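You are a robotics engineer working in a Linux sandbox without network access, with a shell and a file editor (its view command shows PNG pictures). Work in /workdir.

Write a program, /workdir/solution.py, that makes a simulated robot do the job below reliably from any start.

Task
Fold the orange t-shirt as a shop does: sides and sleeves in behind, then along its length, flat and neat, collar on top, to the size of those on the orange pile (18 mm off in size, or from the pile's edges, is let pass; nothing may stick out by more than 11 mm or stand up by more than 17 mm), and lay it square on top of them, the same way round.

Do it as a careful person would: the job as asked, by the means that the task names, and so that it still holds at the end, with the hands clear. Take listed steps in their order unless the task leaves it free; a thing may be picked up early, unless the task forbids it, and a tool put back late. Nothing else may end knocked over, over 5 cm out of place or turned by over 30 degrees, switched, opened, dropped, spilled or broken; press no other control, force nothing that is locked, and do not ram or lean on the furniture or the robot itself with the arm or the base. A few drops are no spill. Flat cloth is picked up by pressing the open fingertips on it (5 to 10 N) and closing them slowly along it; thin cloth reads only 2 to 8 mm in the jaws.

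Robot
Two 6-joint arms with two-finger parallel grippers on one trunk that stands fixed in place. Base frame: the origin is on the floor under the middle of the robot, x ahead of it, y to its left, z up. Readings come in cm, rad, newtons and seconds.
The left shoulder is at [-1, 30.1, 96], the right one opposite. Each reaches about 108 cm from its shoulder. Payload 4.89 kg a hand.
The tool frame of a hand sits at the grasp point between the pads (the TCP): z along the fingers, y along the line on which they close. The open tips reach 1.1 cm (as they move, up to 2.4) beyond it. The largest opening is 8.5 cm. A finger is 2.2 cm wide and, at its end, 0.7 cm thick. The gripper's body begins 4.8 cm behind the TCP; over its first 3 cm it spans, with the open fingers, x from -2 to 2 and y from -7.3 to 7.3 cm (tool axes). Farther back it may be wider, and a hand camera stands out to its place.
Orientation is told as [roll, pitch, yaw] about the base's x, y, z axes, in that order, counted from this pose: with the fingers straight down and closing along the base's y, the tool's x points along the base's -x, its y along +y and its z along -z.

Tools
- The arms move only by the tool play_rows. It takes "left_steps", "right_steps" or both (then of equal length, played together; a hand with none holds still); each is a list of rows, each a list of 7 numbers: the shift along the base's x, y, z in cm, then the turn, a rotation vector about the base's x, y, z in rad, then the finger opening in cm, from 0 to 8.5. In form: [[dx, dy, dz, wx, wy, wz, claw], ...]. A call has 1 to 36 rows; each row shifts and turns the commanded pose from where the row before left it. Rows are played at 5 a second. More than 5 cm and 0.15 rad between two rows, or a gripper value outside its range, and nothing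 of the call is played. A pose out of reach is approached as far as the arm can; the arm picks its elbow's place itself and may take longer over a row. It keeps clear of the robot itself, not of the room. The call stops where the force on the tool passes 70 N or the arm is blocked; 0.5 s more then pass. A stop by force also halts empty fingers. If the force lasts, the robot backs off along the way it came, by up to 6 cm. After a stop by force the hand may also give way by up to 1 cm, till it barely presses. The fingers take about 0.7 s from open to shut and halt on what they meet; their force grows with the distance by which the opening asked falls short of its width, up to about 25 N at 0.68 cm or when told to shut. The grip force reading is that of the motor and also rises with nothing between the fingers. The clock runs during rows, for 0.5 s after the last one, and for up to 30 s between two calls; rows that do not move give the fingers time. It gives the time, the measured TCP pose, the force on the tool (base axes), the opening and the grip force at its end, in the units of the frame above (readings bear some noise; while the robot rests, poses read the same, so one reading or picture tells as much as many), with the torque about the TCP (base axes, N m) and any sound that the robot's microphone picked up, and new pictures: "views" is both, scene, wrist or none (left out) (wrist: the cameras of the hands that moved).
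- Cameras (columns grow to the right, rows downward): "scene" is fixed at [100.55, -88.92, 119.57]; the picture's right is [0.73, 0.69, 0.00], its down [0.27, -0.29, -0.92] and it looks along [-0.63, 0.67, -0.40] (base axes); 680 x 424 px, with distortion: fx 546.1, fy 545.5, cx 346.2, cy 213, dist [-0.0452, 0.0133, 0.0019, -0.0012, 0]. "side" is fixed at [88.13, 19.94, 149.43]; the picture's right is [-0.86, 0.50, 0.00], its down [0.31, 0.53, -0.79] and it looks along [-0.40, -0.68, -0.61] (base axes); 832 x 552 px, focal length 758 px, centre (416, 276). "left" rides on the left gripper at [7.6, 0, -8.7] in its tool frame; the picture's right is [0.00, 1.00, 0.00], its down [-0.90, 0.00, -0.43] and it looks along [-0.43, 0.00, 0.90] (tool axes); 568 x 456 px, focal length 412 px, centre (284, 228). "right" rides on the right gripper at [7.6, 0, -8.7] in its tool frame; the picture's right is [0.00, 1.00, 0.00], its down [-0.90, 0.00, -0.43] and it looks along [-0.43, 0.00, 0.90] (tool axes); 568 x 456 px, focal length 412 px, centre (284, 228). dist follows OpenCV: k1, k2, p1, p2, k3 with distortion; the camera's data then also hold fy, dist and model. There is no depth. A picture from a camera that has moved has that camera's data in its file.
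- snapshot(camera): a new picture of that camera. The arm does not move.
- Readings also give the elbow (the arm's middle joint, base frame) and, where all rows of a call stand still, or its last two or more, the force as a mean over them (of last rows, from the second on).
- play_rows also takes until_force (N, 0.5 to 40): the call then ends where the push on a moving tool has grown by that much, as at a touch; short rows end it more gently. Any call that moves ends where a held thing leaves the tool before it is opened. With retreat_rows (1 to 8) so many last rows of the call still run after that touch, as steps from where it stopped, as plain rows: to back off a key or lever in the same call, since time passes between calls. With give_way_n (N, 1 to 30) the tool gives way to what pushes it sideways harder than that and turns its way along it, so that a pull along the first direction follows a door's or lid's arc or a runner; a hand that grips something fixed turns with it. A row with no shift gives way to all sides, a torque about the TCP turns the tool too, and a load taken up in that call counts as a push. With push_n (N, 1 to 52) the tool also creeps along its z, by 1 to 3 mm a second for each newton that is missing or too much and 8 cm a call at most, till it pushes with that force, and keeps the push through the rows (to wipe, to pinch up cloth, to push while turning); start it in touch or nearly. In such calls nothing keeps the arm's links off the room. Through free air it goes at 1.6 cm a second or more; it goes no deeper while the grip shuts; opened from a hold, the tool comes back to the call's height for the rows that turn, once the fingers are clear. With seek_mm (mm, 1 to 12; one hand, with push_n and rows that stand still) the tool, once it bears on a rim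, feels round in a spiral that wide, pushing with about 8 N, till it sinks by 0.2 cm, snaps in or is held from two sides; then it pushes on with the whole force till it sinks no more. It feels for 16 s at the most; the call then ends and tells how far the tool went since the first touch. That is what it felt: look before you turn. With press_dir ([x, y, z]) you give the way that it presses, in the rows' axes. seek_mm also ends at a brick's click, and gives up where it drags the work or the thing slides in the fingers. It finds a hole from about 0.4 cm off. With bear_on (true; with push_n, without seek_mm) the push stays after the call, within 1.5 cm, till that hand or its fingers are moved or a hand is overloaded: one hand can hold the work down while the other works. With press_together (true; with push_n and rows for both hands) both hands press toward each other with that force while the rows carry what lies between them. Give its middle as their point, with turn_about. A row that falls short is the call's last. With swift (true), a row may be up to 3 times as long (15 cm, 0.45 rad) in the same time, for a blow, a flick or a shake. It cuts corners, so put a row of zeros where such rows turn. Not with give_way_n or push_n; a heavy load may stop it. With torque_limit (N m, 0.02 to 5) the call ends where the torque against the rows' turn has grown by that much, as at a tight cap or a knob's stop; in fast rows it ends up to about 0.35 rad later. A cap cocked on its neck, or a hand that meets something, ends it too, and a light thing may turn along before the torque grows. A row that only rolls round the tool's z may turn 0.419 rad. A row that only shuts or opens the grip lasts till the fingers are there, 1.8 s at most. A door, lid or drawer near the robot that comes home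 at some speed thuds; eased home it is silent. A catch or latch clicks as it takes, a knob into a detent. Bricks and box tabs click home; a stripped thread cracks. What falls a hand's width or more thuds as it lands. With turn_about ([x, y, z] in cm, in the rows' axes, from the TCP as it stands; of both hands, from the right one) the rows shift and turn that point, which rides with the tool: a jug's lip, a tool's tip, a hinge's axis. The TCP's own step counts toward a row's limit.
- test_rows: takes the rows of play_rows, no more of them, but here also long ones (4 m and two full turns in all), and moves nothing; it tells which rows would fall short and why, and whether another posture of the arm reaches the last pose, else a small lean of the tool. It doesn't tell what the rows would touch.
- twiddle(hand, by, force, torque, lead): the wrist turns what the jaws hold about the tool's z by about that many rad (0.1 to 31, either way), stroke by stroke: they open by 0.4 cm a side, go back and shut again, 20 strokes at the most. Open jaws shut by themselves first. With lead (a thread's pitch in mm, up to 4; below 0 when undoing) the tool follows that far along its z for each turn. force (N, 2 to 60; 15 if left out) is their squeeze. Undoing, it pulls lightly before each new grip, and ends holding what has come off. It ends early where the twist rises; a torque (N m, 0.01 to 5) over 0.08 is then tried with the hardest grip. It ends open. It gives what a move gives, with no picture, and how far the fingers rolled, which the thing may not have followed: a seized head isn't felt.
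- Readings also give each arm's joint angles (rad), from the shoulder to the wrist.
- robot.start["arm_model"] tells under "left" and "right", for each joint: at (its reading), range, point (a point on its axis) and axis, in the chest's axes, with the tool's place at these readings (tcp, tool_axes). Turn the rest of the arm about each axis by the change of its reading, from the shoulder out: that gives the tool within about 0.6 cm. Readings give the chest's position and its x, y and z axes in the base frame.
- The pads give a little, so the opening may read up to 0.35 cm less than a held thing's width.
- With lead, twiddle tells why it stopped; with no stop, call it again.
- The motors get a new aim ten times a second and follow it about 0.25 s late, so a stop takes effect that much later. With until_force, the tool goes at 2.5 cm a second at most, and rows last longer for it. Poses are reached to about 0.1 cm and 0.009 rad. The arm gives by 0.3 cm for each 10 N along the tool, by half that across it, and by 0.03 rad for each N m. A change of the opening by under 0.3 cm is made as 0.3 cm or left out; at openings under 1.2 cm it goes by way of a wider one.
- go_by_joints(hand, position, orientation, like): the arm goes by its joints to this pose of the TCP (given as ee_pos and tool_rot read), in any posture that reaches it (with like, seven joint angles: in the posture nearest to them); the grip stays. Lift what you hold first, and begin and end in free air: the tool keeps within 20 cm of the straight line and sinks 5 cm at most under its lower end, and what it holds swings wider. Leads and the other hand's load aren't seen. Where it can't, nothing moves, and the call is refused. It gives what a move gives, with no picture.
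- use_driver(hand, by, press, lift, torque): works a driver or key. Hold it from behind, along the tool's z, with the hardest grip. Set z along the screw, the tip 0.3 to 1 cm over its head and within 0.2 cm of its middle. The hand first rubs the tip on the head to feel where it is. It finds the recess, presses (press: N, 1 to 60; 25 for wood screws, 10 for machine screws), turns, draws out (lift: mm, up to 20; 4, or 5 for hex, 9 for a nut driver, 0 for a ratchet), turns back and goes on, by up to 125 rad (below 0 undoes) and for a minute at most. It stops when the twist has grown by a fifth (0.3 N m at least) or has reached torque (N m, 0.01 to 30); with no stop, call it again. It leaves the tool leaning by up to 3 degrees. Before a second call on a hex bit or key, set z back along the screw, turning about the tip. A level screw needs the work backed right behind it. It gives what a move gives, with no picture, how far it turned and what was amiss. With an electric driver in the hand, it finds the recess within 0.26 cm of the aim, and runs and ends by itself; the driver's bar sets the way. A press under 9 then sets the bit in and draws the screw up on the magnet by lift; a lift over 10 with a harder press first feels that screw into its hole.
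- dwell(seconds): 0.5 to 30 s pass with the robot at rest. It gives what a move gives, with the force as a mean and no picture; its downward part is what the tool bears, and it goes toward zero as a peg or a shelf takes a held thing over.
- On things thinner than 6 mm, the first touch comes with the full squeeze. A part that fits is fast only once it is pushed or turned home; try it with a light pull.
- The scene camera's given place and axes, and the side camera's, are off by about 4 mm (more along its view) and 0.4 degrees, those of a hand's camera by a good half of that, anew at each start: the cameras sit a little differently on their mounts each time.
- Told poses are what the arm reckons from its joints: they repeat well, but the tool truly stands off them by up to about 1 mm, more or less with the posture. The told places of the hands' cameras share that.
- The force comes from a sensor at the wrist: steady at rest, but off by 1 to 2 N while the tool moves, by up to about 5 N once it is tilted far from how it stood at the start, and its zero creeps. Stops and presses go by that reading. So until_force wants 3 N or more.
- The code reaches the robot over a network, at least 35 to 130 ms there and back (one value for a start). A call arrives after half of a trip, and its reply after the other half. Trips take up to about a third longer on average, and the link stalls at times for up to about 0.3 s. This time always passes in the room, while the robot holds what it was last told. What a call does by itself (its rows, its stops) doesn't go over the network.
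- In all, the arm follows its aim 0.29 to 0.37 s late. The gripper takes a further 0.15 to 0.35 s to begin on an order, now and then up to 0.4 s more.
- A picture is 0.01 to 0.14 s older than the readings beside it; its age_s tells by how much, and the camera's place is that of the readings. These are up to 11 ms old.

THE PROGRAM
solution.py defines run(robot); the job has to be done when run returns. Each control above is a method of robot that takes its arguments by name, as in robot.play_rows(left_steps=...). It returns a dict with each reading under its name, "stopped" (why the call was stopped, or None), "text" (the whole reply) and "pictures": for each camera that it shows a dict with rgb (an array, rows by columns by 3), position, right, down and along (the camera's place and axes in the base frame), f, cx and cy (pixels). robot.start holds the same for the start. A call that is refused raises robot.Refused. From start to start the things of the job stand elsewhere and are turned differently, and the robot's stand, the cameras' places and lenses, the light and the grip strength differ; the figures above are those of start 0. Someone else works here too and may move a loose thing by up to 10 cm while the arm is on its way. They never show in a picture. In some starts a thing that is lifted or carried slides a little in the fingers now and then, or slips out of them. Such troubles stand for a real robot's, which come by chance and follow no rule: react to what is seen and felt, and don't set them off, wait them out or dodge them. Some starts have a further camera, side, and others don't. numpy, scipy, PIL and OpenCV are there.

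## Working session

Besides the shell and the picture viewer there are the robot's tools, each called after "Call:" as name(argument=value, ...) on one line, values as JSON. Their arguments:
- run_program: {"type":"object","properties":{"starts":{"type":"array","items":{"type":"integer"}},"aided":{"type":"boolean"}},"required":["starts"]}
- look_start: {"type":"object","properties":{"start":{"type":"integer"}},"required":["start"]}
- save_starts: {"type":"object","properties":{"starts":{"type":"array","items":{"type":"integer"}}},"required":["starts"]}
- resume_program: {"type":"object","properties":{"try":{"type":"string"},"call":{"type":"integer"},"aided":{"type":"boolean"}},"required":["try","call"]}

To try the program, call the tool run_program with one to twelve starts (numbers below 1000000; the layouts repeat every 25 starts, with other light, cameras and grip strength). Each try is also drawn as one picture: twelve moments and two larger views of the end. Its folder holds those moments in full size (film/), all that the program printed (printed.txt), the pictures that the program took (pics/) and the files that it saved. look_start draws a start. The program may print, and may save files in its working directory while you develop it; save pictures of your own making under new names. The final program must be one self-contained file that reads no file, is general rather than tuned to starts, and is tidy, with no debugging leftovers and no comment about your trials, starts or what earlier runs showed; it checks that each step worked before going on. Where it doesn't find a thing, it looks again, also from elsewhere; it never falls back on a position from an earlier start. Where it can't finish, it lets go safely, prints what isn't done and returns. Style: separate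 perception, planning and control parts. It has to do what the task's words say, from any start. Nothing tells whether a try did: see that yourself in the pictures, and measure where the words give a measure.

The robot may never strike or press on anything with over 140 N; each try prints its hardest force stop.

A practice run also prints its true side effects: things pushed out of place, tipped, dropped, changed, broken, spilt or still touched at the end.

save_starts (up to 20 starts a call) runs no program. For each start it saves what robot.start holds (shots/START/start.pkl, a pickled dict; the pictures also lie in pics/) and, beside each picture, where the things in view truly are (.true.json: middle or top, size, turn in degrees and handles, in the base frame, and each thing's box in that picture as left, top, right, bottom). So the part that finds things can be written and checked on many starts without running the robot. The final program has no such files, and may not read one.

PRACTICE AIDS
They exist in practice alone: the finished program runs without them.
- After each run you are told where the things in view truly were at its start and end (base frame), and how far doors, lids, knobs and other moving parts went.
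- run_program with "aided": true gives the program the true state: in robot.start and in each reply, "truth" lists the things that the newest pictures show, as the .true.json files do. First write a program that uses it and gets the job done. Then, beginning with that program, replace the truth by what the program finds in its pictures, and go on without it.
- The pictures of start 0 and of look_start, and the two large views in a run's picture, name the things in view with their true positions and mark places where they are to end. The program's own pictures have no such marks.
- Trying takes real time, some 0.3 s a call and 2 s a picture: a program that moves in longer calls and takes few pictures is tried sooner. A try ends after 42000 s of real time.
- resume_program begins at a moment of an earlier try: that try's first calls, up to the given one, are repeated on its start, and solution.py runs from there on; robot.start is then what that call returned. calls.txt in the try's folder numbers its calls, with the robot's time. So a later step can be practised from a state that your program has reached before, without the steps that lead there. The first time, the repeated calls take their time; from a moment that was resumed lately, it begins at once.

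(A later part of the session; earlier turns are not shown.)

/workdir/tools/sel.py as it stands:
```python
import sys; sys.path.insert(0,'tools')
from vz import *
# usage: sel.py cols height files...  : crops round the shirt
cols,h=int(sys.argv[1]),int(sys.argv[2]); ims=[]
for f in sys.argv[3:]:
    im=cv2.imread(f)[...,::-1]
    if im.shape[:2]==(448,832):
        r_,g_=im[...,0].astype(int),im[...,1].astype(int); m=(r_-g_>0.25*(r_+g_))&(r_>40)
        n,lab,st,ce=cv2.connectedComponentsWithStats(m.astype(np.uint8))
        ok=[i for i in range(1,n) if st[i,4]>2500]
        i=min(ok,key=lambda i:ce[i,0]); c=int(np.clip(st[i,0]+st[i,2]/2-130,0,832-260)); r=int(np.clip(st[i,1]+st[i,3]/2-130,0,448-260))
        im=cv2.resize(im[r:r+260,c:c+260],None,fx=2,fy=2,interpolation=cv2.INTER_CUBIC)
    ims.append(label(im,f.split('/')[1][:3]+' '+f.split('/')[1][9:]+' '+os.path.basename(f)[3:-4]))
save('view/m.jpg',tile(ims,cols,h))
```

```bash
cd /workdir && for r in runs/03[56]_start*; do echo "== $r"; grep -E "^MOVE|LOOK|PUTDOWN|DEMAND" $r/log.txt | awk '/^MOVE/{printf "%s ", $2} /LOOK/{ if ($6=="flat") printf "(%s f%s c%s %s %s) ", $2,$7,$9,substr($11,1,1),$12} /PUTDOWN/{printf "!PUT "} END{print ""}'; done
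```

```text
== runs/035_start127
string ends (3 f0.649 c0.915 N ) hem (4 f0.92 c0.931 F FLAT) hem (5 f0.924 c0.937 T FLAT) crease side length stack !PUT string string ends (12 f0.712 c0.937 N ) hem (13 f0.901 c0.926 F FLAT) hem (14 f0.919 c0.941 T FLAT) crease side length stack !PUT 
== runs/035_start129
string string ends (4 f0.799 c0.919 T ) cuffs (5 f0.752 c0.951 N ) hem (6 f0.915 c0.93 F FLAT) hem (7 f0.928 c0.947 T FLAT) crease side length stack !PUT 
== runs/035_start130
string string ends (4 f0.697 c0.941 N ) cuffs (5 f0.719 c0.883 N ) hem (6 f0.902 c0.923 F ) hem (7 f0.905 c0.926 T FLAT) crease !PUT side (10 f0.917 c0.932 F ) cuffs (11 f0.765 c0.918 N ) hem (12 f0.892 c0.925 F ) hem (13 f0.901 c0.931 T ) side (14 f0.918 c0.935 F ) cuffs (15 f0.747 c0.917 N ) hem (16 f0.904 c0.925 F FLAT) hem (17 f0.888 c0.936 T FLAT) crease !PUT 
== runs/035_start132
string string ends (4 f0.72 c0.836 T ) hem (5 f0.79 c0.886 T ) cuffs !PUT (6 f0.791 c0.885 T ) cuffs !PUT (7 f0.792 c0.886 T ) string ends (9 f0.623 c0.89 N ) hem (10 f0.647 c0.869 N ) side !PUT (11 f0.653 c0.863 N ) cuffs (12 f0.789 c0.944 N ) side (13 f0.879 c0.901 T ) hem (14 f0.87 c0.933 T FLAT) crease !PUT side (17 f0.925 c0.93 T FLAT) crease side length stack !PUT 
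== runs/035_start137
string ends (3 f0.585 c0.728 N ) string ends (5 f0.62 c0.784 N ) string ends (7 f0.711 c0.932 N ) cuffs (8 f0.77 c0.947 N ) hem (9 f0.915 c0.935 T FLAT) crease !PUT crease !PUT 
== runs/035_start146
string ends (3 f0.718 c0.889 N ) hem (4 f0.875 c0.955 F FLAT) hem (5 f0.944 c0.947 T FLAT) crease side length stack !PUT 
== runs/036_start148
string string ends (4 f0.617 c0.788 N ) string ends (6 f0.752 c0.957 N ) cuffs (7 f0.769 c0.951 N ) hem (8 f0.909 c0.922 T FLAT) crease side length stack !PUT 
== runs/036_start149
string string string ends (5 f0.534 c0.706 N ) string ends (7 f0.637 c0.853 N ) hem (8 f0.901 c0.935 T FLAT) crease side length stack !PUT 
== runs/036_start150
string ends (3 f0.604 c0.813 N ) side (4 f0.933 c0.94 F FLAT) hem !PUT (5 f0.937 c0.941 F FLAT) hem !PUT (6 f0.94 c0.949 F FLAT) string ends (8 f0.77 c0.933 N ) cuffs (9 f0.753 c0.928 N ) hem (10 f0.924 c0.929 T FLAT) crease side length !PUT cuffs (14 f0.609 c0.842 N ) hem (15 f0.837 c0.894 T ) side !PUT (16 f0.832 c0.889 T ) side (17 f0.835 c0.946 F ) cuffs (18 f0.775 c0.946 N ) hem (19 f0.913 c0.943 F FLAT) hem !PUT (20 f0.911 c0.945 F FLAT) hem !PUT (21 f0.911 c0.945 F FLAT) string ends (23 f0.607 c0.816 N ) hem (24 f0.888 c0.919 T FLAT) crease !PUT 
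== runs/036_start155
string ends (3 f0.701 c0.922 N ) hem (4 f0.852 c0.929 F FLAT) hem (5 f0.869 c0.941 T FLAT) crease side length stack !PUT 
== runs/036_start156
string ends (3 f0.52 c0.694 N ) string ends (5 f0.744 c0.937 N ) cuffs (6 f0.783 c0.915 T ) hem (7 f0.916 c0.937 T FLAT) crease !PUT crease !PUT 
== runs/036_start162
string ends (3 f0.56 c0.685 N ) string ends (5 f0.686 c0.904 N ) hem (6 f0.905 c0.932 T FLAT) crease !PUT side (9 f0.896 c0.929 F ) cuffs (10 f0.782 c0.937 N ) hem (11 f0.923 c0.948 T FLAT) crease !PUT 
```

```bash
cd /workdir && for r in runs/03[56]_start*; do echo "== $r"; grep -E "BOX|TRUE corners|RELIEF|MEASURE|  PILE" $r/log.txt | head -14 | cut -c1-200; done
```

```text
== runs/035_start127
  PILE True [ 55.5 -31.1] -72.4 [21.  23.4] top 78.12 Table(z=np.float64(74.03988046744588), near=np.float64(21.0), far=np.float64(92.0), left=np.float64(69.5))
  BOX [60.1 10. ] 34.7 [22.4 23.4]
  RELIEF 1 top 76.24 hump 1.5 known 374 true top 78.4
  PILE True [ 55.5 -31.1] -72.4 [21.  23.4] top 78.12 Table(z=np.float64(74.03988046744588), near=np.float64(21.0), far=np.float64(92.0), left=np.float64(69.5))
  RELIEF 2 top 81.02 hump 3.0 known 385 true top 84.4
  BOX [ 55.5 -31.1] 17.6 [21.  23.4]
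  TRUE corners in pile frame [[10.7, -9.5], [-9.8, -10.9], [-10.9, 10.0], [10.9, 10.0]] neck [6.1 2.4] 81.9 top 84.4
  RELIEF 3 top 80.92 hump 3.1 known 386 true top 84.4
  BOX [60.9  9.5] 29.8 [22.2 23.1]
  RELIEF 4 top 76.54 hump 1.0 known 364 true top 77.6
  PILE True [ 55.6 -31.2] -72.2 [20.9 23.4] top 78.12 Table(z=np.float64(74.03988046744588), near=np.float64(21.0), far=np.float64(92.0), left=np.float64(69.5))
  RELIEF 5 top 80.32 hump 1.7 known 373 true top 82.4
  BOX [ 55.6 -31.2] 17.8 [20.9 23.4]
  TRUE corners in pile frame [[9.0, -12.1], [-11.9, -9.4], [-9.7, 10.6], [11.8, 8.5]] neck [ 1.1 10.7] 79.3 top 82.4
== runs/035_start129
  PILE True [ 49.4 -38.7] -85.2 [20.8 23.3] top 77.87 Table(z=np.float64(74.1199104673234), near=np.float64(21.25), far=np.float64(92.25), left=np.float64(59.25))
  BOX [55.2 -2.9] -59.9 [21.6 24. ]
  RELIEF 1 top 75.72 hump 1.1 known 368 true top 77.6
  PILE True [ 49.4 -38.7] -85.6 [20.9 23.2] top 77.87 Table(z=np.float64(74.1199104673234), near=np.float64(21.25), far=np.float64(92.25), left=np.float64(59.25))
  RELIEF 2 top 79.87 hump 1.5 known 367 true top 82.1
  BOX [ 49.4 -38.7] 4.4 [20.9 23.2]
  TRUE corners in pile frame [[10.3, -11.6], [-11.4, -11.1], [-9.8, 10.8], [10.8, 10.1]] neck [-0.3 10.1] 79.8 top 82.1
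== runs/035_start130
  PILE True [ 49.8 -28.9] -80.5 [21.3 23.7] top 77.94 Table(z=np.float64(74.02988046744589), near=np.float64(21.25), far=np.float64(92.5), left=np.float64(64.75))
== runs/035_start132
  PILE True [ 50.6 -16.3] -116.6 [21.  23.7] top 78.1 Table(z=np.float64(74.01988166744339), near=np.float64(20.75), far=np.float64(92.25), left=np.float64(74.75))
  BOX [66.3 23. ] -50.3 [21.4 23.1]
  RELIEF 1 top 76.72 hump 1.3 known 348 true top 78.1
  PILE True [ 50.6 -16.4] -116.6 [21.  23.7] top 78.1 Table(z=np.float64(74.01988166744339), near=np.float64(20.75), far=np.float64(92.25), left=np.float64(74.75))
  RELIEF 2 top 80.9 hump 1.6 known 355 true top 82.3
  BOX [ 50.6 -16.4] -26.6 [21.  23.7]
  TRUE corners in pile frame [[-10.0, -11.6], [-9.6, 10.7], [11.1, 9.6], [10.1, -11.3]] neck [-1.6 10.4] 79.5 top 82.3
== runs/035_start137
  PILE True [ 80.5 -10.4] -64.3 [20.9 23.3] top 78.18 Table(z=np.float64(74.03988046744588), near=np.float64(45.5), far=np.float64(116.75), left=np.float64(79.5))
== runs/035_start146
  PILE True [ 65.5 -46.3] -97.6 [20.9 23.4] top 78.04 Table(z=np.float64(74.04988646743939), near=np.float64(30.75), far=np.float64(102.25), left=np.float64(54.75))
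  BOX [71.1  5.3] -53.9 [20.5 24. ]
  RELIEF 1 top 76.35 hump 1.0 known 338 true top 78.0
  PILE True [ 65.5 -46.4] -96.5 [20.8 23.5] top 78.04 Table(z=np.float64(74.04988646743939), near=np.float64(30.75), far=np.float64(102.25), left=np.float64(54.75))
  RELIEF 2 top 80.44 hump 1.3 known 353 true top 82.1
  BOX [ 65.5 -46.4] -6.5 [20.8 23.5]
  TRUE corners in pile frame [[-10.7, -11.1], [-9.6, 10.5], [9.5, 10.3], [9.3, -10.6]] neck [-0.8 10.8] 79.4 top 82.1
== runs/036_start148
  PILE True [ 65.2 -45.7] -70.3 [21.  23.5] top 78.14 Table(z=np.float64(74.0598852674347), near=np.float64(36.25), far=np.float64(108.25), left=np.float64(49.5))
  BOX [76.2  8.4] -63.4 [21.5 24.3]
  RELIEF 1 top 76.26 hump 1.7 known 374 true top 77.9
  PILE True [ 65.2 -45.7] -70.7 [21.1 23.5] top 78.14 Table(z=np.float64(74.0598852674347), near=np.float64(36.25), far=np.float64(108.25), left=np.float64(49.5))
MEASURE base
  RELIEF 2 top 80.64 hump 0.9 known 396 true top 81.6
  BOX [ 65.2 -45.7] 19.3 [21.1 23.5]
  TRUE corners in pile frame [[9.6, -12.7], [-10.9, -12.4], [-11.0, 9.7], [10.3, 9.4]] neck [ 0.3 10.4] 78.8 top 81.6
MEASURE pressed
  RELIEF 3 top 80.54 hump 0.6 known 403 true top 81.2
  BOX [ 65.2 -45.7] 19.3 [21.1 23.5]
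  TRUE corners in pile frame [[9.7, -12.4], [-10.9, -12.4], [-11.1, 10.0], [10.4, 9.2]] neck [ 0.5 10.3] 78.7 top 81.2
MEASURE stroked 2.4
  RELIEF 4 top 80.54 hump 0.7 known 402 true top 81.2
== runs/036_start149
  PILE True [ 46.6 -22.4] -98.1 [21.  23.4] top 78.09 Table(z=np.float64(74.05989126741619), near=np.float64(21.0), far=np.float64(92.25), left=np.float64(64.25))
  BOX [65.3 12.5] -52.2 [21.7 24.2]
  RELIEF 1 top 75.96 hump 2.2 known 384 true top 78.3
  PILE True [ 46.6 -22.4] -97.9 [21.  23.4] top 78.09 Table(z=np.float64(74.05989126741619), near=np.float64(21.0), far=np.float64(92.25), left=np.float64(64.25))
MEASURE base
  RELIEF 2 top 80.19 hump 1.9 known 393 true top 82.4
  BOX [ 46.6 -22.4] -7.9 [21.  23.4]
  TRUE corners in pile frame [[-11.0, -11.3], [-10.7, 9.8], [11.3, 9.9], [10.6, -11.9]] neck [-0.7 10.5] 78.4 top 82.4
MEASURE pressed
  RELIEF 3 top 80.19 hump 1.2 known 395 true top 81.5
  BOX [ 46.6 -22.4] -7.9 [21.  23.4]
  TRUE corners in pile frame [[-10.9, -11.6], [-11.0, 10.2], [11.2, 9.9], [10.6, -11.9]] neck [-0.6 10.5] 78.4 top 81.5
MEASURE stroked 2.4
  RELIEF 4 top 80.19 hump 1.2 known 391 true top 81.5
== runs/036_start150
  PILE True [ 75.3 -80.3] -77.7 [20.8 23.1] top 78.12 Table(z=np.float64(74.04988526743469), near=np.float64(45.5), far=np.float64(116.0), left=np.float64(20.25))
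== runs/036_start155
  PILE True [ 50.  -28.9] -80.3 [21.1 23.5] top 78.08 Table(z=np.float64(74.00989126741618), near=np.float64(21.5), far=np.float64(92.25), left=np.float64(64.75))
  BOX [65.1 12.9] -56.3 [23.5 24.4]
  RELIEF 1 top 76.41 hump 1.7 known 402 true top 77.9
  PILE True [ 50. -29.] -80.3 [21.1 23.4] top 78.08 Table(z=np.float64(74.00989126741618), near=np.float64(21.5), far=np.float64(92.25), left=np.float64(64.75))
MEASURE base
  RELIEF 2 top 80.48 hump 1.6 known 437 true top 82.2
  BOX [ 50. -29.] 9.7 [21.1 23.4]
  TRUE corners in pile frame [[11.1, -12.1], [-11.9, -10.0], [-11.7, 10.4], [11.9, 11.3]] neck [3.3 9.3] 78.5 top 82.2
MEASURE pressed
  RELIEF 3 top 80.48 hump 0.8 known 442 true top 81.1
  BOX [ 50. -29.] 9.7 [21.1 23.4]
  TRUE corners in pile frame [[11.0, -12.5], [-11.9, -10.0], [-11.5, 10.8], [11.9, 11.3]] neck [3.3 9.3] 78.5 top 81.1
MEASURE stroked 2.4
  RELIEF 4 top 80.38 hump 0.7 known 446 true top 81.1
== runs/036_start156
  PILE True [ 82.5 -30.1] -83.4 [21.1 23.6] top 78.14 Table(z=np.float64(74.05991046732339), near=np.float64(45.25), far=np.float64(116.5), left=np.float64(69.75))
== runs/036_start162
  PILE True [ 80.4 -10.5] -64.7 [21.  23.2] top 78.01 Table(z=np.float64(74.05987566744749), near=np.float64(45.5), far=np.float64(117.0), left=np.float64(80.0))
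```

```bash
cd /workdir && python3 tools/sel.py 4 290 $(ls runs/035_start1{27,29,32,46}/relief*stack.png) $(for s in 48 49 55; do ls runs/036_start1$s/relief*stack.png | head -2; done)
```

```text
(no output)
```

View /workdir/view/m.jpg

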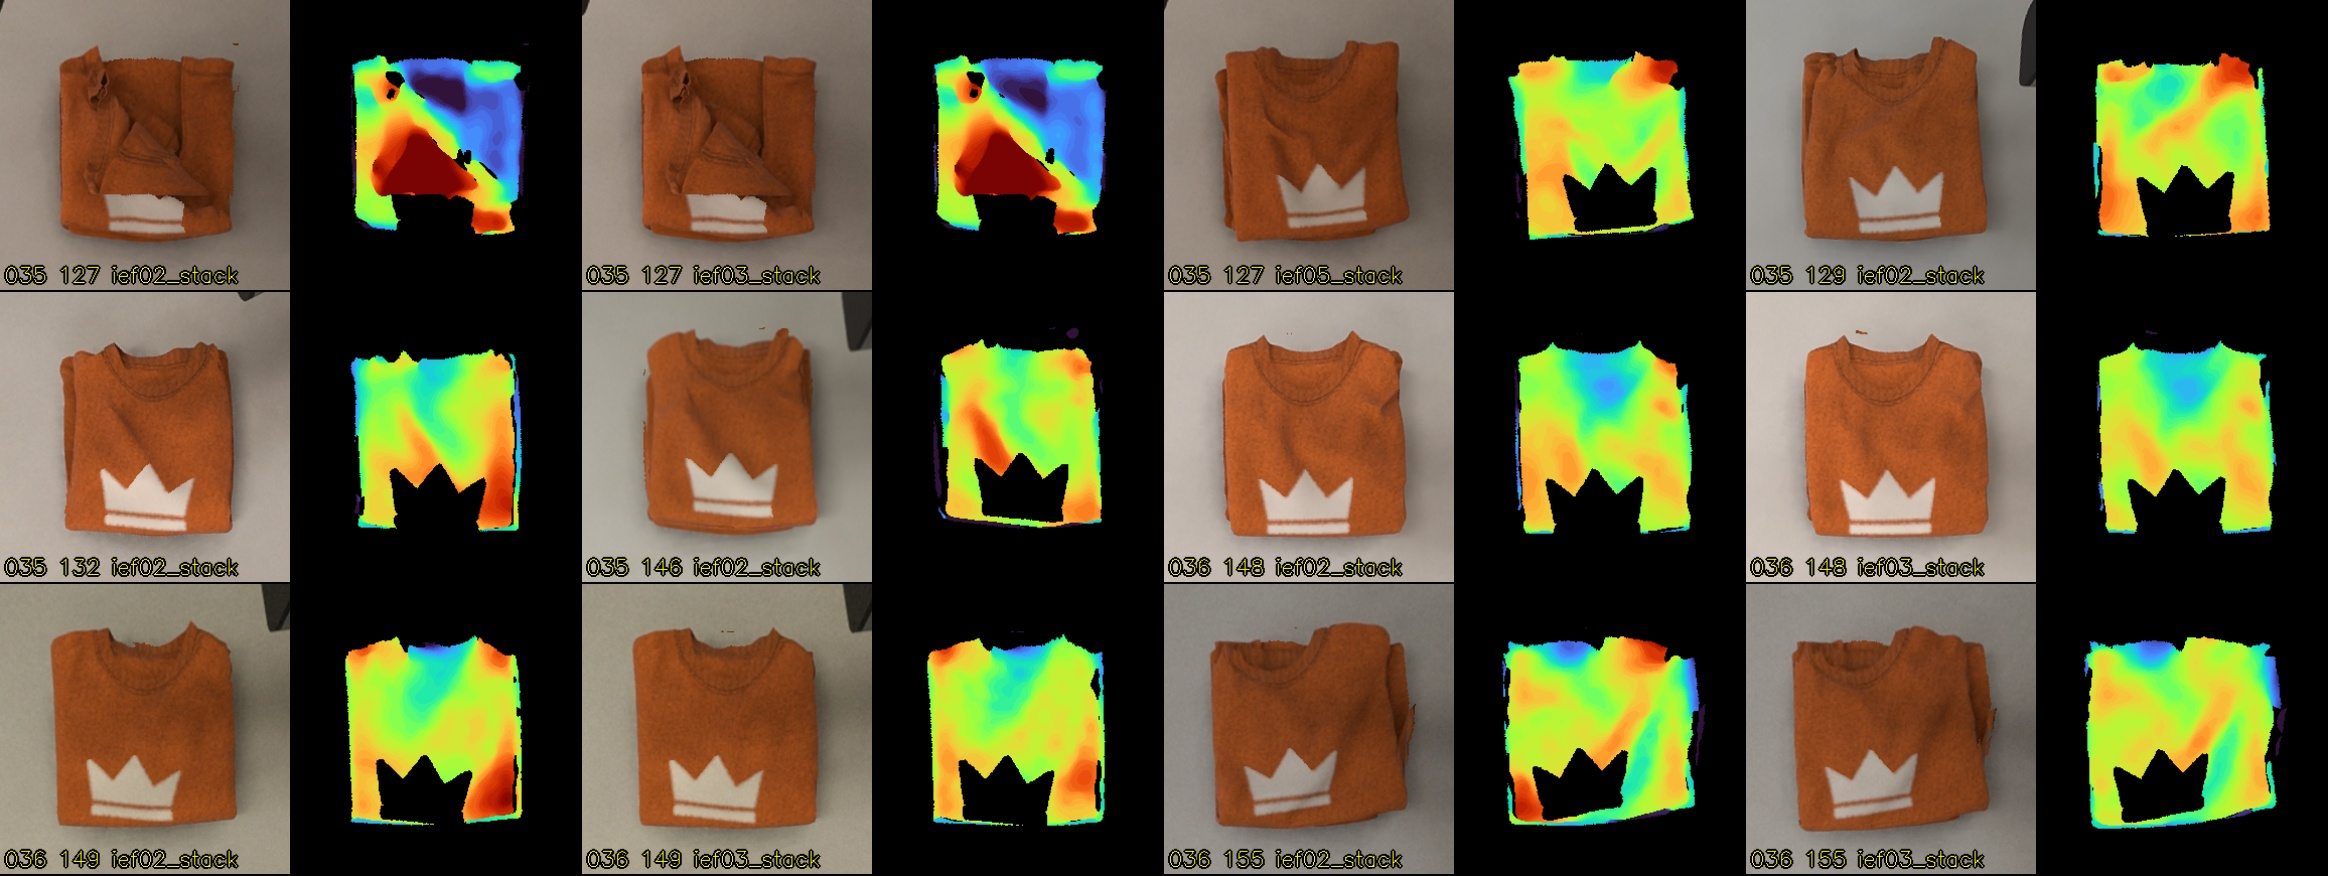

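```bash
cd /workdir && f=$(ls shots/*/pics/*scene.true.json 2>/dev/null | head -1); echo $f; cat $f | head -c 2500; echo; ls runs/036_start148 | head -50; cat runs/036_start148/printed.txt | head
```

```text
shots/0/pics/000_scene.true.json
{"time_s": 0.0, "things": [{"name": "orange t-shirt", "centre": [75.2, -42.0, 77.5], "corners": [[64.1, -35.6, 74.4], [72.7, -52.1, 74.6], [85.7, -48.0, 74.7], [78.8, -33.4, 75.0]], "top_z": 86.8, "own_corners": [[67.1, -41.8, 74.2], [74.6, -39.8, 74.1], [77.1, -51.8, 74.1], [68.9, -34.9, 74.3]], "lies_open": 0.17, "neck": [84.6, -47.0, 74.2], "box": [390, 298, 537, 432]}]}
calls.txt
film
film.png
log.txt
pics
printed.txt
raw01_survey.png
raw02_string.png
raw03_string.png
raw04_ends.png
raw05_string.png
raw06_ends.png
raw07_cuffs.png
raw08_hem.png
raw09_crease.png
raw10_sidefold.png
raw11_lengthfold.png
raw12_placed.png
raw13_placed.png
raw14_placed.png
raw15_placed.png
raw16_placed.png
relief01_lengthfold.png
relief02_stack.png
relief03_stack.png
relief04_stack.png
relief05_stack.png
relief06_stack.png
solution.py
top01_survey.png
top02_string.png
top03_string.png
top04_ends.png
top05_string.png
top06_ends.png
top07_cuffs.png
top08_hem.png
top09_crease.png
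top10_sidefold.png
top11_lengthfold.png
top12_placed.png
top13_placed.png
top14_placed.png
top15_placed.png
top16_placed.png
The shirt lies folded on the pile.
```

```bash
cd /workdir && cat tools/mock.py tools/endview.py
```

```text
"""Kinematic stand-in for the robot; the table picture follows what the job means to do."""
import sys,os,pickle,time; sys.path.insert(0,'/workdir')
import numpy as np, cv2
from scipy.spatial.transform import Rotation as R
import solution as S
L={0:((76,-80),-77,46,20),1:((59,-34.4),-112,25.75,65.5),3:((57,-37.2),-99,30.75,55),4:((49.4,-38.6),-85,20.5,59.75),6:((82.6,-29.9),-84,46,68),7:((50.9,-16),-117,21,75),8:((41.6,-20.6),-92,20.75,69.75),12:((80.7,-10.3),-65,46,80),17:((64.8,-41.2),-113,35.5,59.75),21:((65.4,-46),-98,35,55),9:((65.1,-18.1),-109,30,73)}
class Refused(Exception): pass
class Mock:
    Refused=Refused
    def __init__(s,k):
        s.c,s.yaw,s.near,s.left=L[k]
        s.p={'left':np.array([53.,s.left-42,101]),'right':np.array([56.,s.left-85,105])}; s.R={h:R.identity() for h in s.p}; s.o={h:8.5 for h in s.p}
        s.clock=0; s.start=s.reply(); s.start['pictures']={}; s.worst=0
        s.base=np.full((*S.MAP_SHAPE,3),60,np.uint8); s.fill(s.base,[(s.near,s.left),(s.near+72,s.left),(s.near+72,s.left-130),(s.near,s.left-130)],(200,190,175))
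        f=S.Frame(s.c,S.heading(np.radians(s.yaw+90))); s.fill(s.base,f.world(np.array([(1,1),(1,-1),(-1,-1),(-1,1)])*(10.3,11.6)),(200,90,30))
        for r in (4,5,6): cv2.polylines(s.base,[s.px(f.world((0,11.6)+r*S.heading(np.linspace(np.pi,2*np.pi,20))))],False,(150,60,20),1)
        s.show(S.Frame((s.near+32,s.c[1]+36),(1,0)).world([(0,13),(6,3),(12,0),(5,-5),(0,-11),(-5,-3),(-11,2),(-4,5)]))
    def px(s,P): return np.stack(S.xy_to_cell(P)[::-1],-1).round().astype(np.int32)
    def fill(s,im,P,c): cv2.fillPoly(im,[s.px(P)],c)
    def show(s,P,crown=None):
        s.im=s.base.copy(); s.fill(s.im,P,(200,90,30))
        if crown is not None: s.fill(s.im,crown+np.array([(4,4),(4,-4),(-4,-4),(-4,4)]),(210,200,190))
    def reply(s):
        d={'stopped':None,'text':'every row is in reach','clock':round(s.clock,1),'pictures':{}}
        for h in s.p:
            d.update({h+'_ee_pos':s.p[h].tolist(),h+'_tool_rot':s.R[h].as_euler('xyz').tolist(),h+'_contact_force':[0,0,6*(s.p[h][2]<83)],h+'_opening':max(s.o[h],.3),h+'_grip_force':40 if s.o[h]==0 else 0})
        return d
    def play_rows(s,left_steps=None,right_steps=None,**k):
        if left_steps and right_steps: assert len(left_steps)==len(right_steps)
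        for h,rows in (('left',left_steps),('right',right_steps)):
            if not rows: continue
            assert 1<=len(rows)<=36
            for r in rows:
                assert np.linalg.norm(r[:3])<=5 and np.linalg.norm(r[3:6])<=.15 and 0<=r[6]<=8.5,r
                s.p[h]=s.p[h]+r[:3]; s.R[h]=R.from_rotvec(r[3:6])*s.R[h]; s.o[h]=r[6]
            n=len(rows)
        s.clock+=n/5+.6
        d=s.reply()
        if 'until_force' in k and any(r and r[0][2]<0 for r in (left_steps,right_steps)):
            for h,rows in (('left',left_steps),('right',right_steps)):
                fl=76.3+4.1*(np.linalg.norm(s.p[h][:2]-s.c)<8)
                if rows and s.p[h][2]<fl: s.p[h][2]=fl; d=s.reply(); d['stopped']='touch'
        return d
    def test_rows(s,**k): return {'text':'every row is in reach','stopped':None}
    def dwell(s,**k): return s.reply()
    def snapshot(s,camera):
        d=s.reply()
        if camera in s.p:
            A=s.R[camera].as_matrix()@np.diag([-1,1,-1]); c=dict(position=s.p[camera]+A@[7.6,0,-8.7],right=A@[0,1,0],down=A@[-.903,0,-.43],along=A@[-.43,0,.903],f=412.,cx=284.,cy=228.)
            v,u=np.indices((456,568)); ray=c['along']+((u+.5-284)/412)[...,None]*c['right']+((v+.5-228)/412)[...,None]*c['down']
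            z=77 if s.p[camera][2]<118 and camera=='right' else 74.6
            P=c['position']+ray*((z-c['position'][2])/ray[...,2])[...,None]; r,cc=S.xy_to_cell(P[...,:2])
            c['rgb']=cv2.remap(s.im,cc.astype(np.float32),r.astype(np.float32),cv2.INTER_LINEAR); d['pictures']={camera:c}
        return d
k=int(sys.argv[1]); m=Mock(k); O=S.OUTLINE; st={}
def dense(P,n=12): return np.vstack([a+(b-a)*np.linspace(0,1,n)[:,None] for a,b in zip(P,np.roll(P,-1,0))])
SQ=np.array([(1,1),(1,-1),(-1,-1),(-1,1)])
p0=S.Hands.perform
def perform(h,mv):
    p0(h,mv); end=np.mean([r[-1][0][:2] for r in mv.lay.values()],0); drag=np.array(mv.release.way)
    if mv.name=='string': m.show(S.Frame(end,-drag).world([(0,-2),(9,30),(0,50),(-9,30)]))
    elif mv.name in('ends','cuffs','side'): m.show(S.Frame(end-34*drag,drag).world(np.clip(dense(O),(-99,0),(99,34))))
    elif mv.name=='hem': f=S.Frame(end+2*drag,-drag); m.show(f.world(O),f.world(S.PRINT_MIDDLE))
    elif mv.name=='crease':
        a=S.normal_of(drag); up=a*np.sign(-a[0]); sg=np.sign(drag@S.normal_of(up)); st['f']=f=S.Frame(end-22*up-10.2*drag,up)
        m.show(f.world(np.clip(dense(O),(-99 if sg>0 else -10.2,0),(10.2 if sg>0 else 99,99))))
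    elif mv.name=='side fold': m.show(st['f'].world(np.clip(dense(O),(-10.2,0),(10.2,99))))
    elif mv.name=='length fold': m.show(st['f'].world(SQ*(10.4,11.6)+(0,11.6)),st['f'].world((0,18)))
    else: m.show(S.Frame(end-7*drag,drag).world(SQ*(10.4,11.9)),end-12*drag)
S.Hands.perform=perform
r0=S.Relief.__init__
def rinit(r,pics,frame,lo,hi):
    r0(r,pics,frame,lo,lo+.3); r.z=np.full(r.z.shape,76.3 if lo<73.9 else 80.3); r.known=(np.abs(r.uv)<10).all(-1)
S.Relief.__init__=rinit
os.makedirs(f'/tmp/mock/m_start{k}',exist_ok=True); os.chdir(f'/tmp/mock/m_start{k}'); os.system('rm -f *')
t=time.time(); S.run(m); print('ok',k,round(m.clock),round(time.time()-t))
import sys,glob,json; sys.path.insert(0,'tools')
from vz import *
# endview.py runs... : package, placed, scene and side crops
ims=[]
def crop(im,cx,cy,half,size=390):
    im=np.pad(im,((400,400),(400,400),(0,0))); cx,cy=int(cx)+400,int(cy)+400
    return cv2.resize(im[cy-half:cy+half,cx-half:cx+half],(size,size),interpolation=cv2.INTER_CUBIC)
def blob(im,which):
    r,g=im[...,0].astype(int),im[...,1].astype(int); m=(r-g>0.25*(r+g))&(r>40)
    n,lab,st,ce=cv2.connectedComponentsWithStats(cv2.morphologyEx(m.astype(np.uint8),cv2.MORPH_CLOSE,np.ones((5,5)))); ok=[i for i in range(1,n) if st[i,4]>600]
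    if not ok: return None
    i=min(ok,key=lambda i:ce[i,0]) if which=='left' else max(ok,key=lambda i:st[i,4]); return st[i,0]+st[i,2]//2,st[i,1]+st[i,3]//2,int(max(st[i,2],st[i,3])*.6)
for d in sys.argv[1:]:
    tag=d.rstrip('/').split('/')[-1].replace('_start','/')
    fs=sorted(glob.glob(d+'/raw*fold.png'))[-1:]+sorted(glob.glob(d+'/top*placed.png'))[-1:]+sorted(glob.glob(d+'/pics/*scene.png'))[-1:]+sorted(glob.glob(d+'/pics/*side.png'))[1:][-1:]
    row=[]
    for f in fs:
        im=cv2.imread(f)[...,::-1]; b=blob(im,'left' if 'raw' in f else 'big')
        if b: row.append(label(crop(im,b[0],b[1],76 if 'pics' not in f else b[2]),tag+' '+os.path.basename(f)[:-4]))
    ims+=row+[np.zeros((390,390,3),np.uint8)]*(4-len(row))
save('view/m.jpg',tile(ims,4))
```

```bash
cd /workdir && python3 tools/pinchstats.py 31 stack | sed -n '/== stack/,/== string/p' | cut -c1-150; grep -A14 "MOVE stack" runs/035_start127/log.txt | cut -c1-260; grep -B1 -A7 "  BOX" runs/035_start127/log.txt | grep -v "^#" | cut -c1-250 | head -12
```

```text
== stack 16 empty 0 leaning 15
   035_start127 #134 L [63.  23.4] lean x 0.14 y 0.09 o 5.6 low 0.05 hi 0.61 F 6.8 -> low 0.25 F 8.8 o 0.76 
   035_start127 #134 R [73.5  7.8] lean x 0.14 y 0.06 o 5.6 low -0.04 hi 0.33 F 9.1 -> low -0.10 F 8.1 o 0.52 
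   035_start127 #288 L [64.3 22.1] lean x 0.14 y 0.09 o 5.6 low 0.04 hi 0.60 F 5.8 -> low 0.16 F 4.8 o 0.76 
   035_start127 #288 R [73.2  5.8] lean x 0.14 y 0.08 o 5.6 low 0.08 hi 0.58 F 10.2 -> low -0.06 F 9.1 o 0.88 
   035_start129 #163 L [67.9 -6.7] lean x 0.15 y 0.09 o 5.6 low 0.13 hi 0.69 F 7.8 -> low 0.16 F 5.9 o 0.65 
   035_start129 #163 R [ 52.2 -15.7] lean x 0.15 y 0.08 o 5.5 low 0.16 hi 0.65 F 6.1 -> low 0.16 F 4.8 o 0.71 
   035_start132 #309 L [79.3 21.6] lean x 0.16 y 0.08 o 5.6 low -0.03 hi 0.47 F 9.2 -> low -0.06 F 7.2 o 0.82 
   035_start132 #309 R [65.8  9.8] lean x 0.16 y 0.08 o 5.6 low -0.03 hi 0.47 F 9.2 -> low -0.06 F 6.8 o 0.74 
   035_start146 #132 L [83.5  2.8] lean x 0.15 y 0.03 o 5.6 low 0.33 hi 0.52 F 7.5 -> low 0.50 F 4.8 o 0.76 
   035_start146 #132 R [70.2 -7.7] lean x 0.17 y 0.09 o 5.6 low 0.12 hi 0.67 F 6.0 -> low 0.23 F 5.5 o 0.76 
   036_start148 #177 L [88.1  4.3] lean x 0.02 y 0.07 o 5.6 low 0.72 hi 1.16 F 8.4 -> low 0.71 F 5.9 o 0.39 
   036_start148 #177 R [72.1 -3.7] lean x 0.16 y 0.08 o 5.5 low 0.25 hi 0.74 F 6.7 -> low 0.24 F 6.6 o 0.81 
   036_start149 #178 L [78.4 10.6] lean x 0.15 y 0.09 o 5.5 low 0.13 hi 0.69 F 6.2 -> low 0.25 F 6.3 o 0.78 
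   036_start149 #178 R [63.5  0.2] lean x 0.15 y 0.08 o 5.6 low 0.07 hi 0.57 F 7.7 -> low 0.15 F 6.9 o 0.78 
   036_start155 #133 L [79.4  9.2] lean x 0.12 y 0.09 o 5.6 low -0.04 hi 0.52 F 5.5 -> low 0.10 F 5.2 o 0.65 
   036_start155 #133 R [62.  -0.3] lean x 0.12 y 0.06 o 5.7 low 0.08 hi 0.46 F 13.1 -> low -0.02 F 11.7 o 0.77 
== string 29 empty 0 leaning 1
MOVE stack {'left': ([60.8, 21.6], [59.9, -20.1, 80.3]), 'right': ([70.9, 6.3], [65.4, -37.6, 80.3])} way [0.95 0.3 ] slack 0.0
#132 [1673s] t=286.2 n=20   L[63.0,23.4,80.2] [-0.09,-0.14,-0.96] F[0.0,-0.2,0.5] o5.52 g0.1 R[73.4,7.7,80.2] [0.07,-0.14,2.17] F[0.8,0.8,0.8] o5.52 g0.1
#133 [1686s] t=288.3 n=7 {'until_force': 10.0}  L[63.0,23.4,76.8] [-0.08,-0.14,-0.96] F[0.0,-0.4,1.3] o5.52 g0.2 R[73.4,7.7,76.7] [0.07,-0.14,2.17] F[0.3,1.1,0.5] o5.52 g0.1
#134 [1702s] t=289.6 n=3 {'push_n': 10.0}  L[63.0,23.4,76.4] [-0.09,-0.14,-0.96] F[-0.8,0.9,6.8] o5.6 g2.1 R[73.5,7.8,76.2] [0.06,-0.14,2.17] F[1.4,0.5,9.1] o5.64 g2.5
#135 [1746s] t=292.2 n=5   L[61.6,22.4,77.0] [-0.31,-0.15,-0.95] F[-1.5,-0.9,8.8] o0.76 g29.2 R[72.0,6.8,76.6] [0.29,-0.14,2.16] F[1.1,2.3,8.1] o0.52 g31.5
#136 [1854s] t=298.8 n=25   L[42.7,-25.0,101.9] [0.0,-0.13,-1.26] F[0.3,-0.8,-0.6] o0.68 g27.1 R[48.4,-43.4,101.6] [0.0,-0.15,1.88] F[-0.5,1.4,0.0] o0.48 g31.7
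#137 [1911s] t=302.9 n=13   L[59.7,-19.9,82.7] [0.0,-0.14,-1.26] F[-0.4,-0.3,1.0] o0.68 g27.1 R[65.5,-37.9,82.8] [0.0,-0.13,1.88] F[-0.8,0.3,0.4] o0.48 g31.9
#138 [1995s] t=310.8 n=6   L[59.7,-19.9,82.7] [0.0,-0.14,-1.26] F[0.1,-0.2,0.4] o8.0 g0.1 R[65.5,-37.9,82.8] [-0.0,-0.13,1.88] F[-0.3,0.5,0.5] o8.0 g0.1
#139 [1998s] t=312.9 n=7   L[59.7,-19.9,91.7] [-0.0,-0.14,-1.26] F[0.4,-0.4,-0.5] o8.0 g0.1 R[65.5,-38.0,91.8] [0.0,-0.14,1.88] F[0.1,0.2,-0.3] o8.0 g0.1
#140 [2001s] t=317.6 n=20   L[43.9,55.8,118.4] [-0.0,0.0,0.0] F[-0.1,-0.3,-0.2] o8.0 g0.2
#141 [2004s] t=321.4 n=16   R[52.0,-21.2,116.5] [0.0,0.18,-0.0] F[0.7,0.9,-0.1] o8.52 g0.1
#142 snap right
#143 [2005s] t=322.9 n=4   R[42.6,-28.1,116.4] [0.0,0.03,0.0] F[0.6,1.2,0.5] o8.52 g0.1
#144 snap right
#145 [2007s] t=324.5 n=4   R[52.1,-37.1,116.4] [0.0,0.18,0.0] F[0.0,1.7,0.0] o8.52 g0.1
--
MOVE stack {'left': ([61.8, 20.5], [59.1, -20.5, 80.3]), 'right': ([70.6, 4.6], [64.6, -37.8, 80.3])} way [0.95 0.31] slack 0.0
#286 [3461s] t=620.5 n=19   L[64.2,22.1,80.1] [-0.09,-0.14,-1.04] F[0.1,-0.7,0.5] o5.52 g0.0 R[73.2,5.7,80.3] [0.08,-0.14,2.08] F[0.0,0.8,0.4] o5.52 g0.2
#287 [3473s] t=622.5 n=7 {'until_force': 10.0}  L[64.3,22.2,76.7] [-0.09,-0.14,-1.04] F[-0.2,-0.7,1.3] o5.56 g0.5 R[73.3,5.8,76.8] [0.08,-0.14,2.08] F[0.0,0.7,0.8] o5.52 g0.4
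#288 [3486s] t=623.8 n=3 {'push_n': 10.0}  L[64.3,22.1,76.4] [-0.09,-0.14,-1.04] F[-1.2,0.4,5.8] o5.56 g1.3 R[73.2,5.8,76.4] [0.08,-0.14,2.08] F[-0.1,-1.7,10.2] o5.6 g2.3
#289 [3524s] t=626.5 n=5   L[62.8,21.3,76.9] [-0.31,-0.14,-1.03] F[1.4,0.0,4.8] o0.76 g11.2 R[71.8,4.9,76.7] [0.3,-0.14,2.07] F[0.0,-0.4,9.1] o0.88 g30.0
#290 [3603s] t=632.2 n=25   L[42.9,-25.4,100.9] [-0.0,-0.14,-1.26] F[0.1,-0.1,0.1] o0.64 g7.8 R[48.7,-43.3,100.7] [-0.0,-0.14,1.88] F[0.0,0.8,-0.6] o0.84 g28.0
#291 [3647s] t=635.3 n=12   L[59.0,-20.1,82.8] [0.0,-0.14,-1.26] F[-0.3,-0.5,0.9] o0.64 g7.8 R[64.7,-38.1,82.8] [-0.0,-0.14,1.88] F[-1.3,0.9,0.2] o0.84 g28.3
#292 [3687s] t=639.0 n=6   L[59.0,-20.1,82.8] [0.0,-0.14,-1.26] F[-0.2,-0.2,0.0] o8.04 g0.0 R[64.7,-38.1,82.7] [-0.0,-0.14,1.88] F[-0.9,0.8,0.5] o8.04 g0.1
#293 [3699s] t=641.1 n=7   L[59.0,-20.1,91.8] [0.0,-0.14,-1.26] F[0.2,-0.7,-0.5] o8.08 g0.0 R[64.7,-38.1,91.7] [-0.0,-0.14,1.88] F[0.1,1.0,-0.4] o8.04 g0.0
#294 [3701s] t=645.8 n=20   L[43.9,55.8,118.5] [-0.01,0.0,0.0] F[-0.1,-0.8,0.3] o8.08 g0.0
#295 [3703s] t=649.6 n=16   R[51.9,-21.2,116.4] [0.01,0.18,0.0] F[0.6,0.8,-0.1] o8.52 g0.0
#296 snap right
#297 [3704s] t=651.2 n=4   R[42.6,-28.1,116.3] [0.0,0.03,-0.0] F[-0.6,0.7,0.0] o8.52 g0.0
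#298 snap right
#299 [3705s] t=652.7 n=4   R[52.0,-37.3,116.4] [0.0,0.18,0.0] F[-0.3,0.7,-0.3] o8.52 g0.0
  LOOK 8 length fold area 501
  BOX [60.1 10. ] 34.7 [22.4 23.4]
    side 1 [10.8, 10.7, 11.0, 11.3, 11.3, 11.2, 11.2, 11.2, 11.0, 10.5, 10.5]
    side -1 [-11.1, -11.2, -11.2, -11.2, -11.2, -11.2, -11.2, -11.1, -11.1, -11.1, -10.8]
    end 1 [11.3, 11.6, 11.5, 11.4, 11.5, 11.5, 11.6]
    end -1 [-10.6, -10.9, -11.2, -11.5, -11.5, -11.5, -11.6]
  DEMAND 1.6 {'the size is wrong': 0.88, 'the shoulders miss the hem': -0.01, 'a side is crooked': 0.62, "the front isn't on top": 0.16}
--
  truth 9 placed {'own_corners': [[63.5, -20.2, 80.3], [66.9, -32.1, 80.7], [52.4, -26.0, 81.1], [58.2, -34.2, 79.0]], 'neck': [56.0, -24.6, 81.9], 'top_z': 84.4, 'lies_open': 0.27, 'corners': [[43.3, -23.8, 78.4], [48.1, -43.8, 81.8], [68.4, -38.5, 
  BOX [ 55.5 -31.1] 17.6 [21.  23.4]
    side 1 [10.5, 10.7, 10.5, 10.5, 10.6, 10.6, 10.5, 10.4, 10.4, 10.7, 10.7]
    side -1 [-10.9, -11.1, -11.0, -11.1, -11.2, -11.3, -11.3, -11.4, -11.4, -11.5, -11.3]
```

```bash
cd /workdir && python3 tools/sel.py 3 290 runs/035_start127/relief0[14]*.png runs/035_start1{29,32,46}/relief01*.png runs/036_start1{48,49,55}/relief01*.png
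```

```text
(no output)
```

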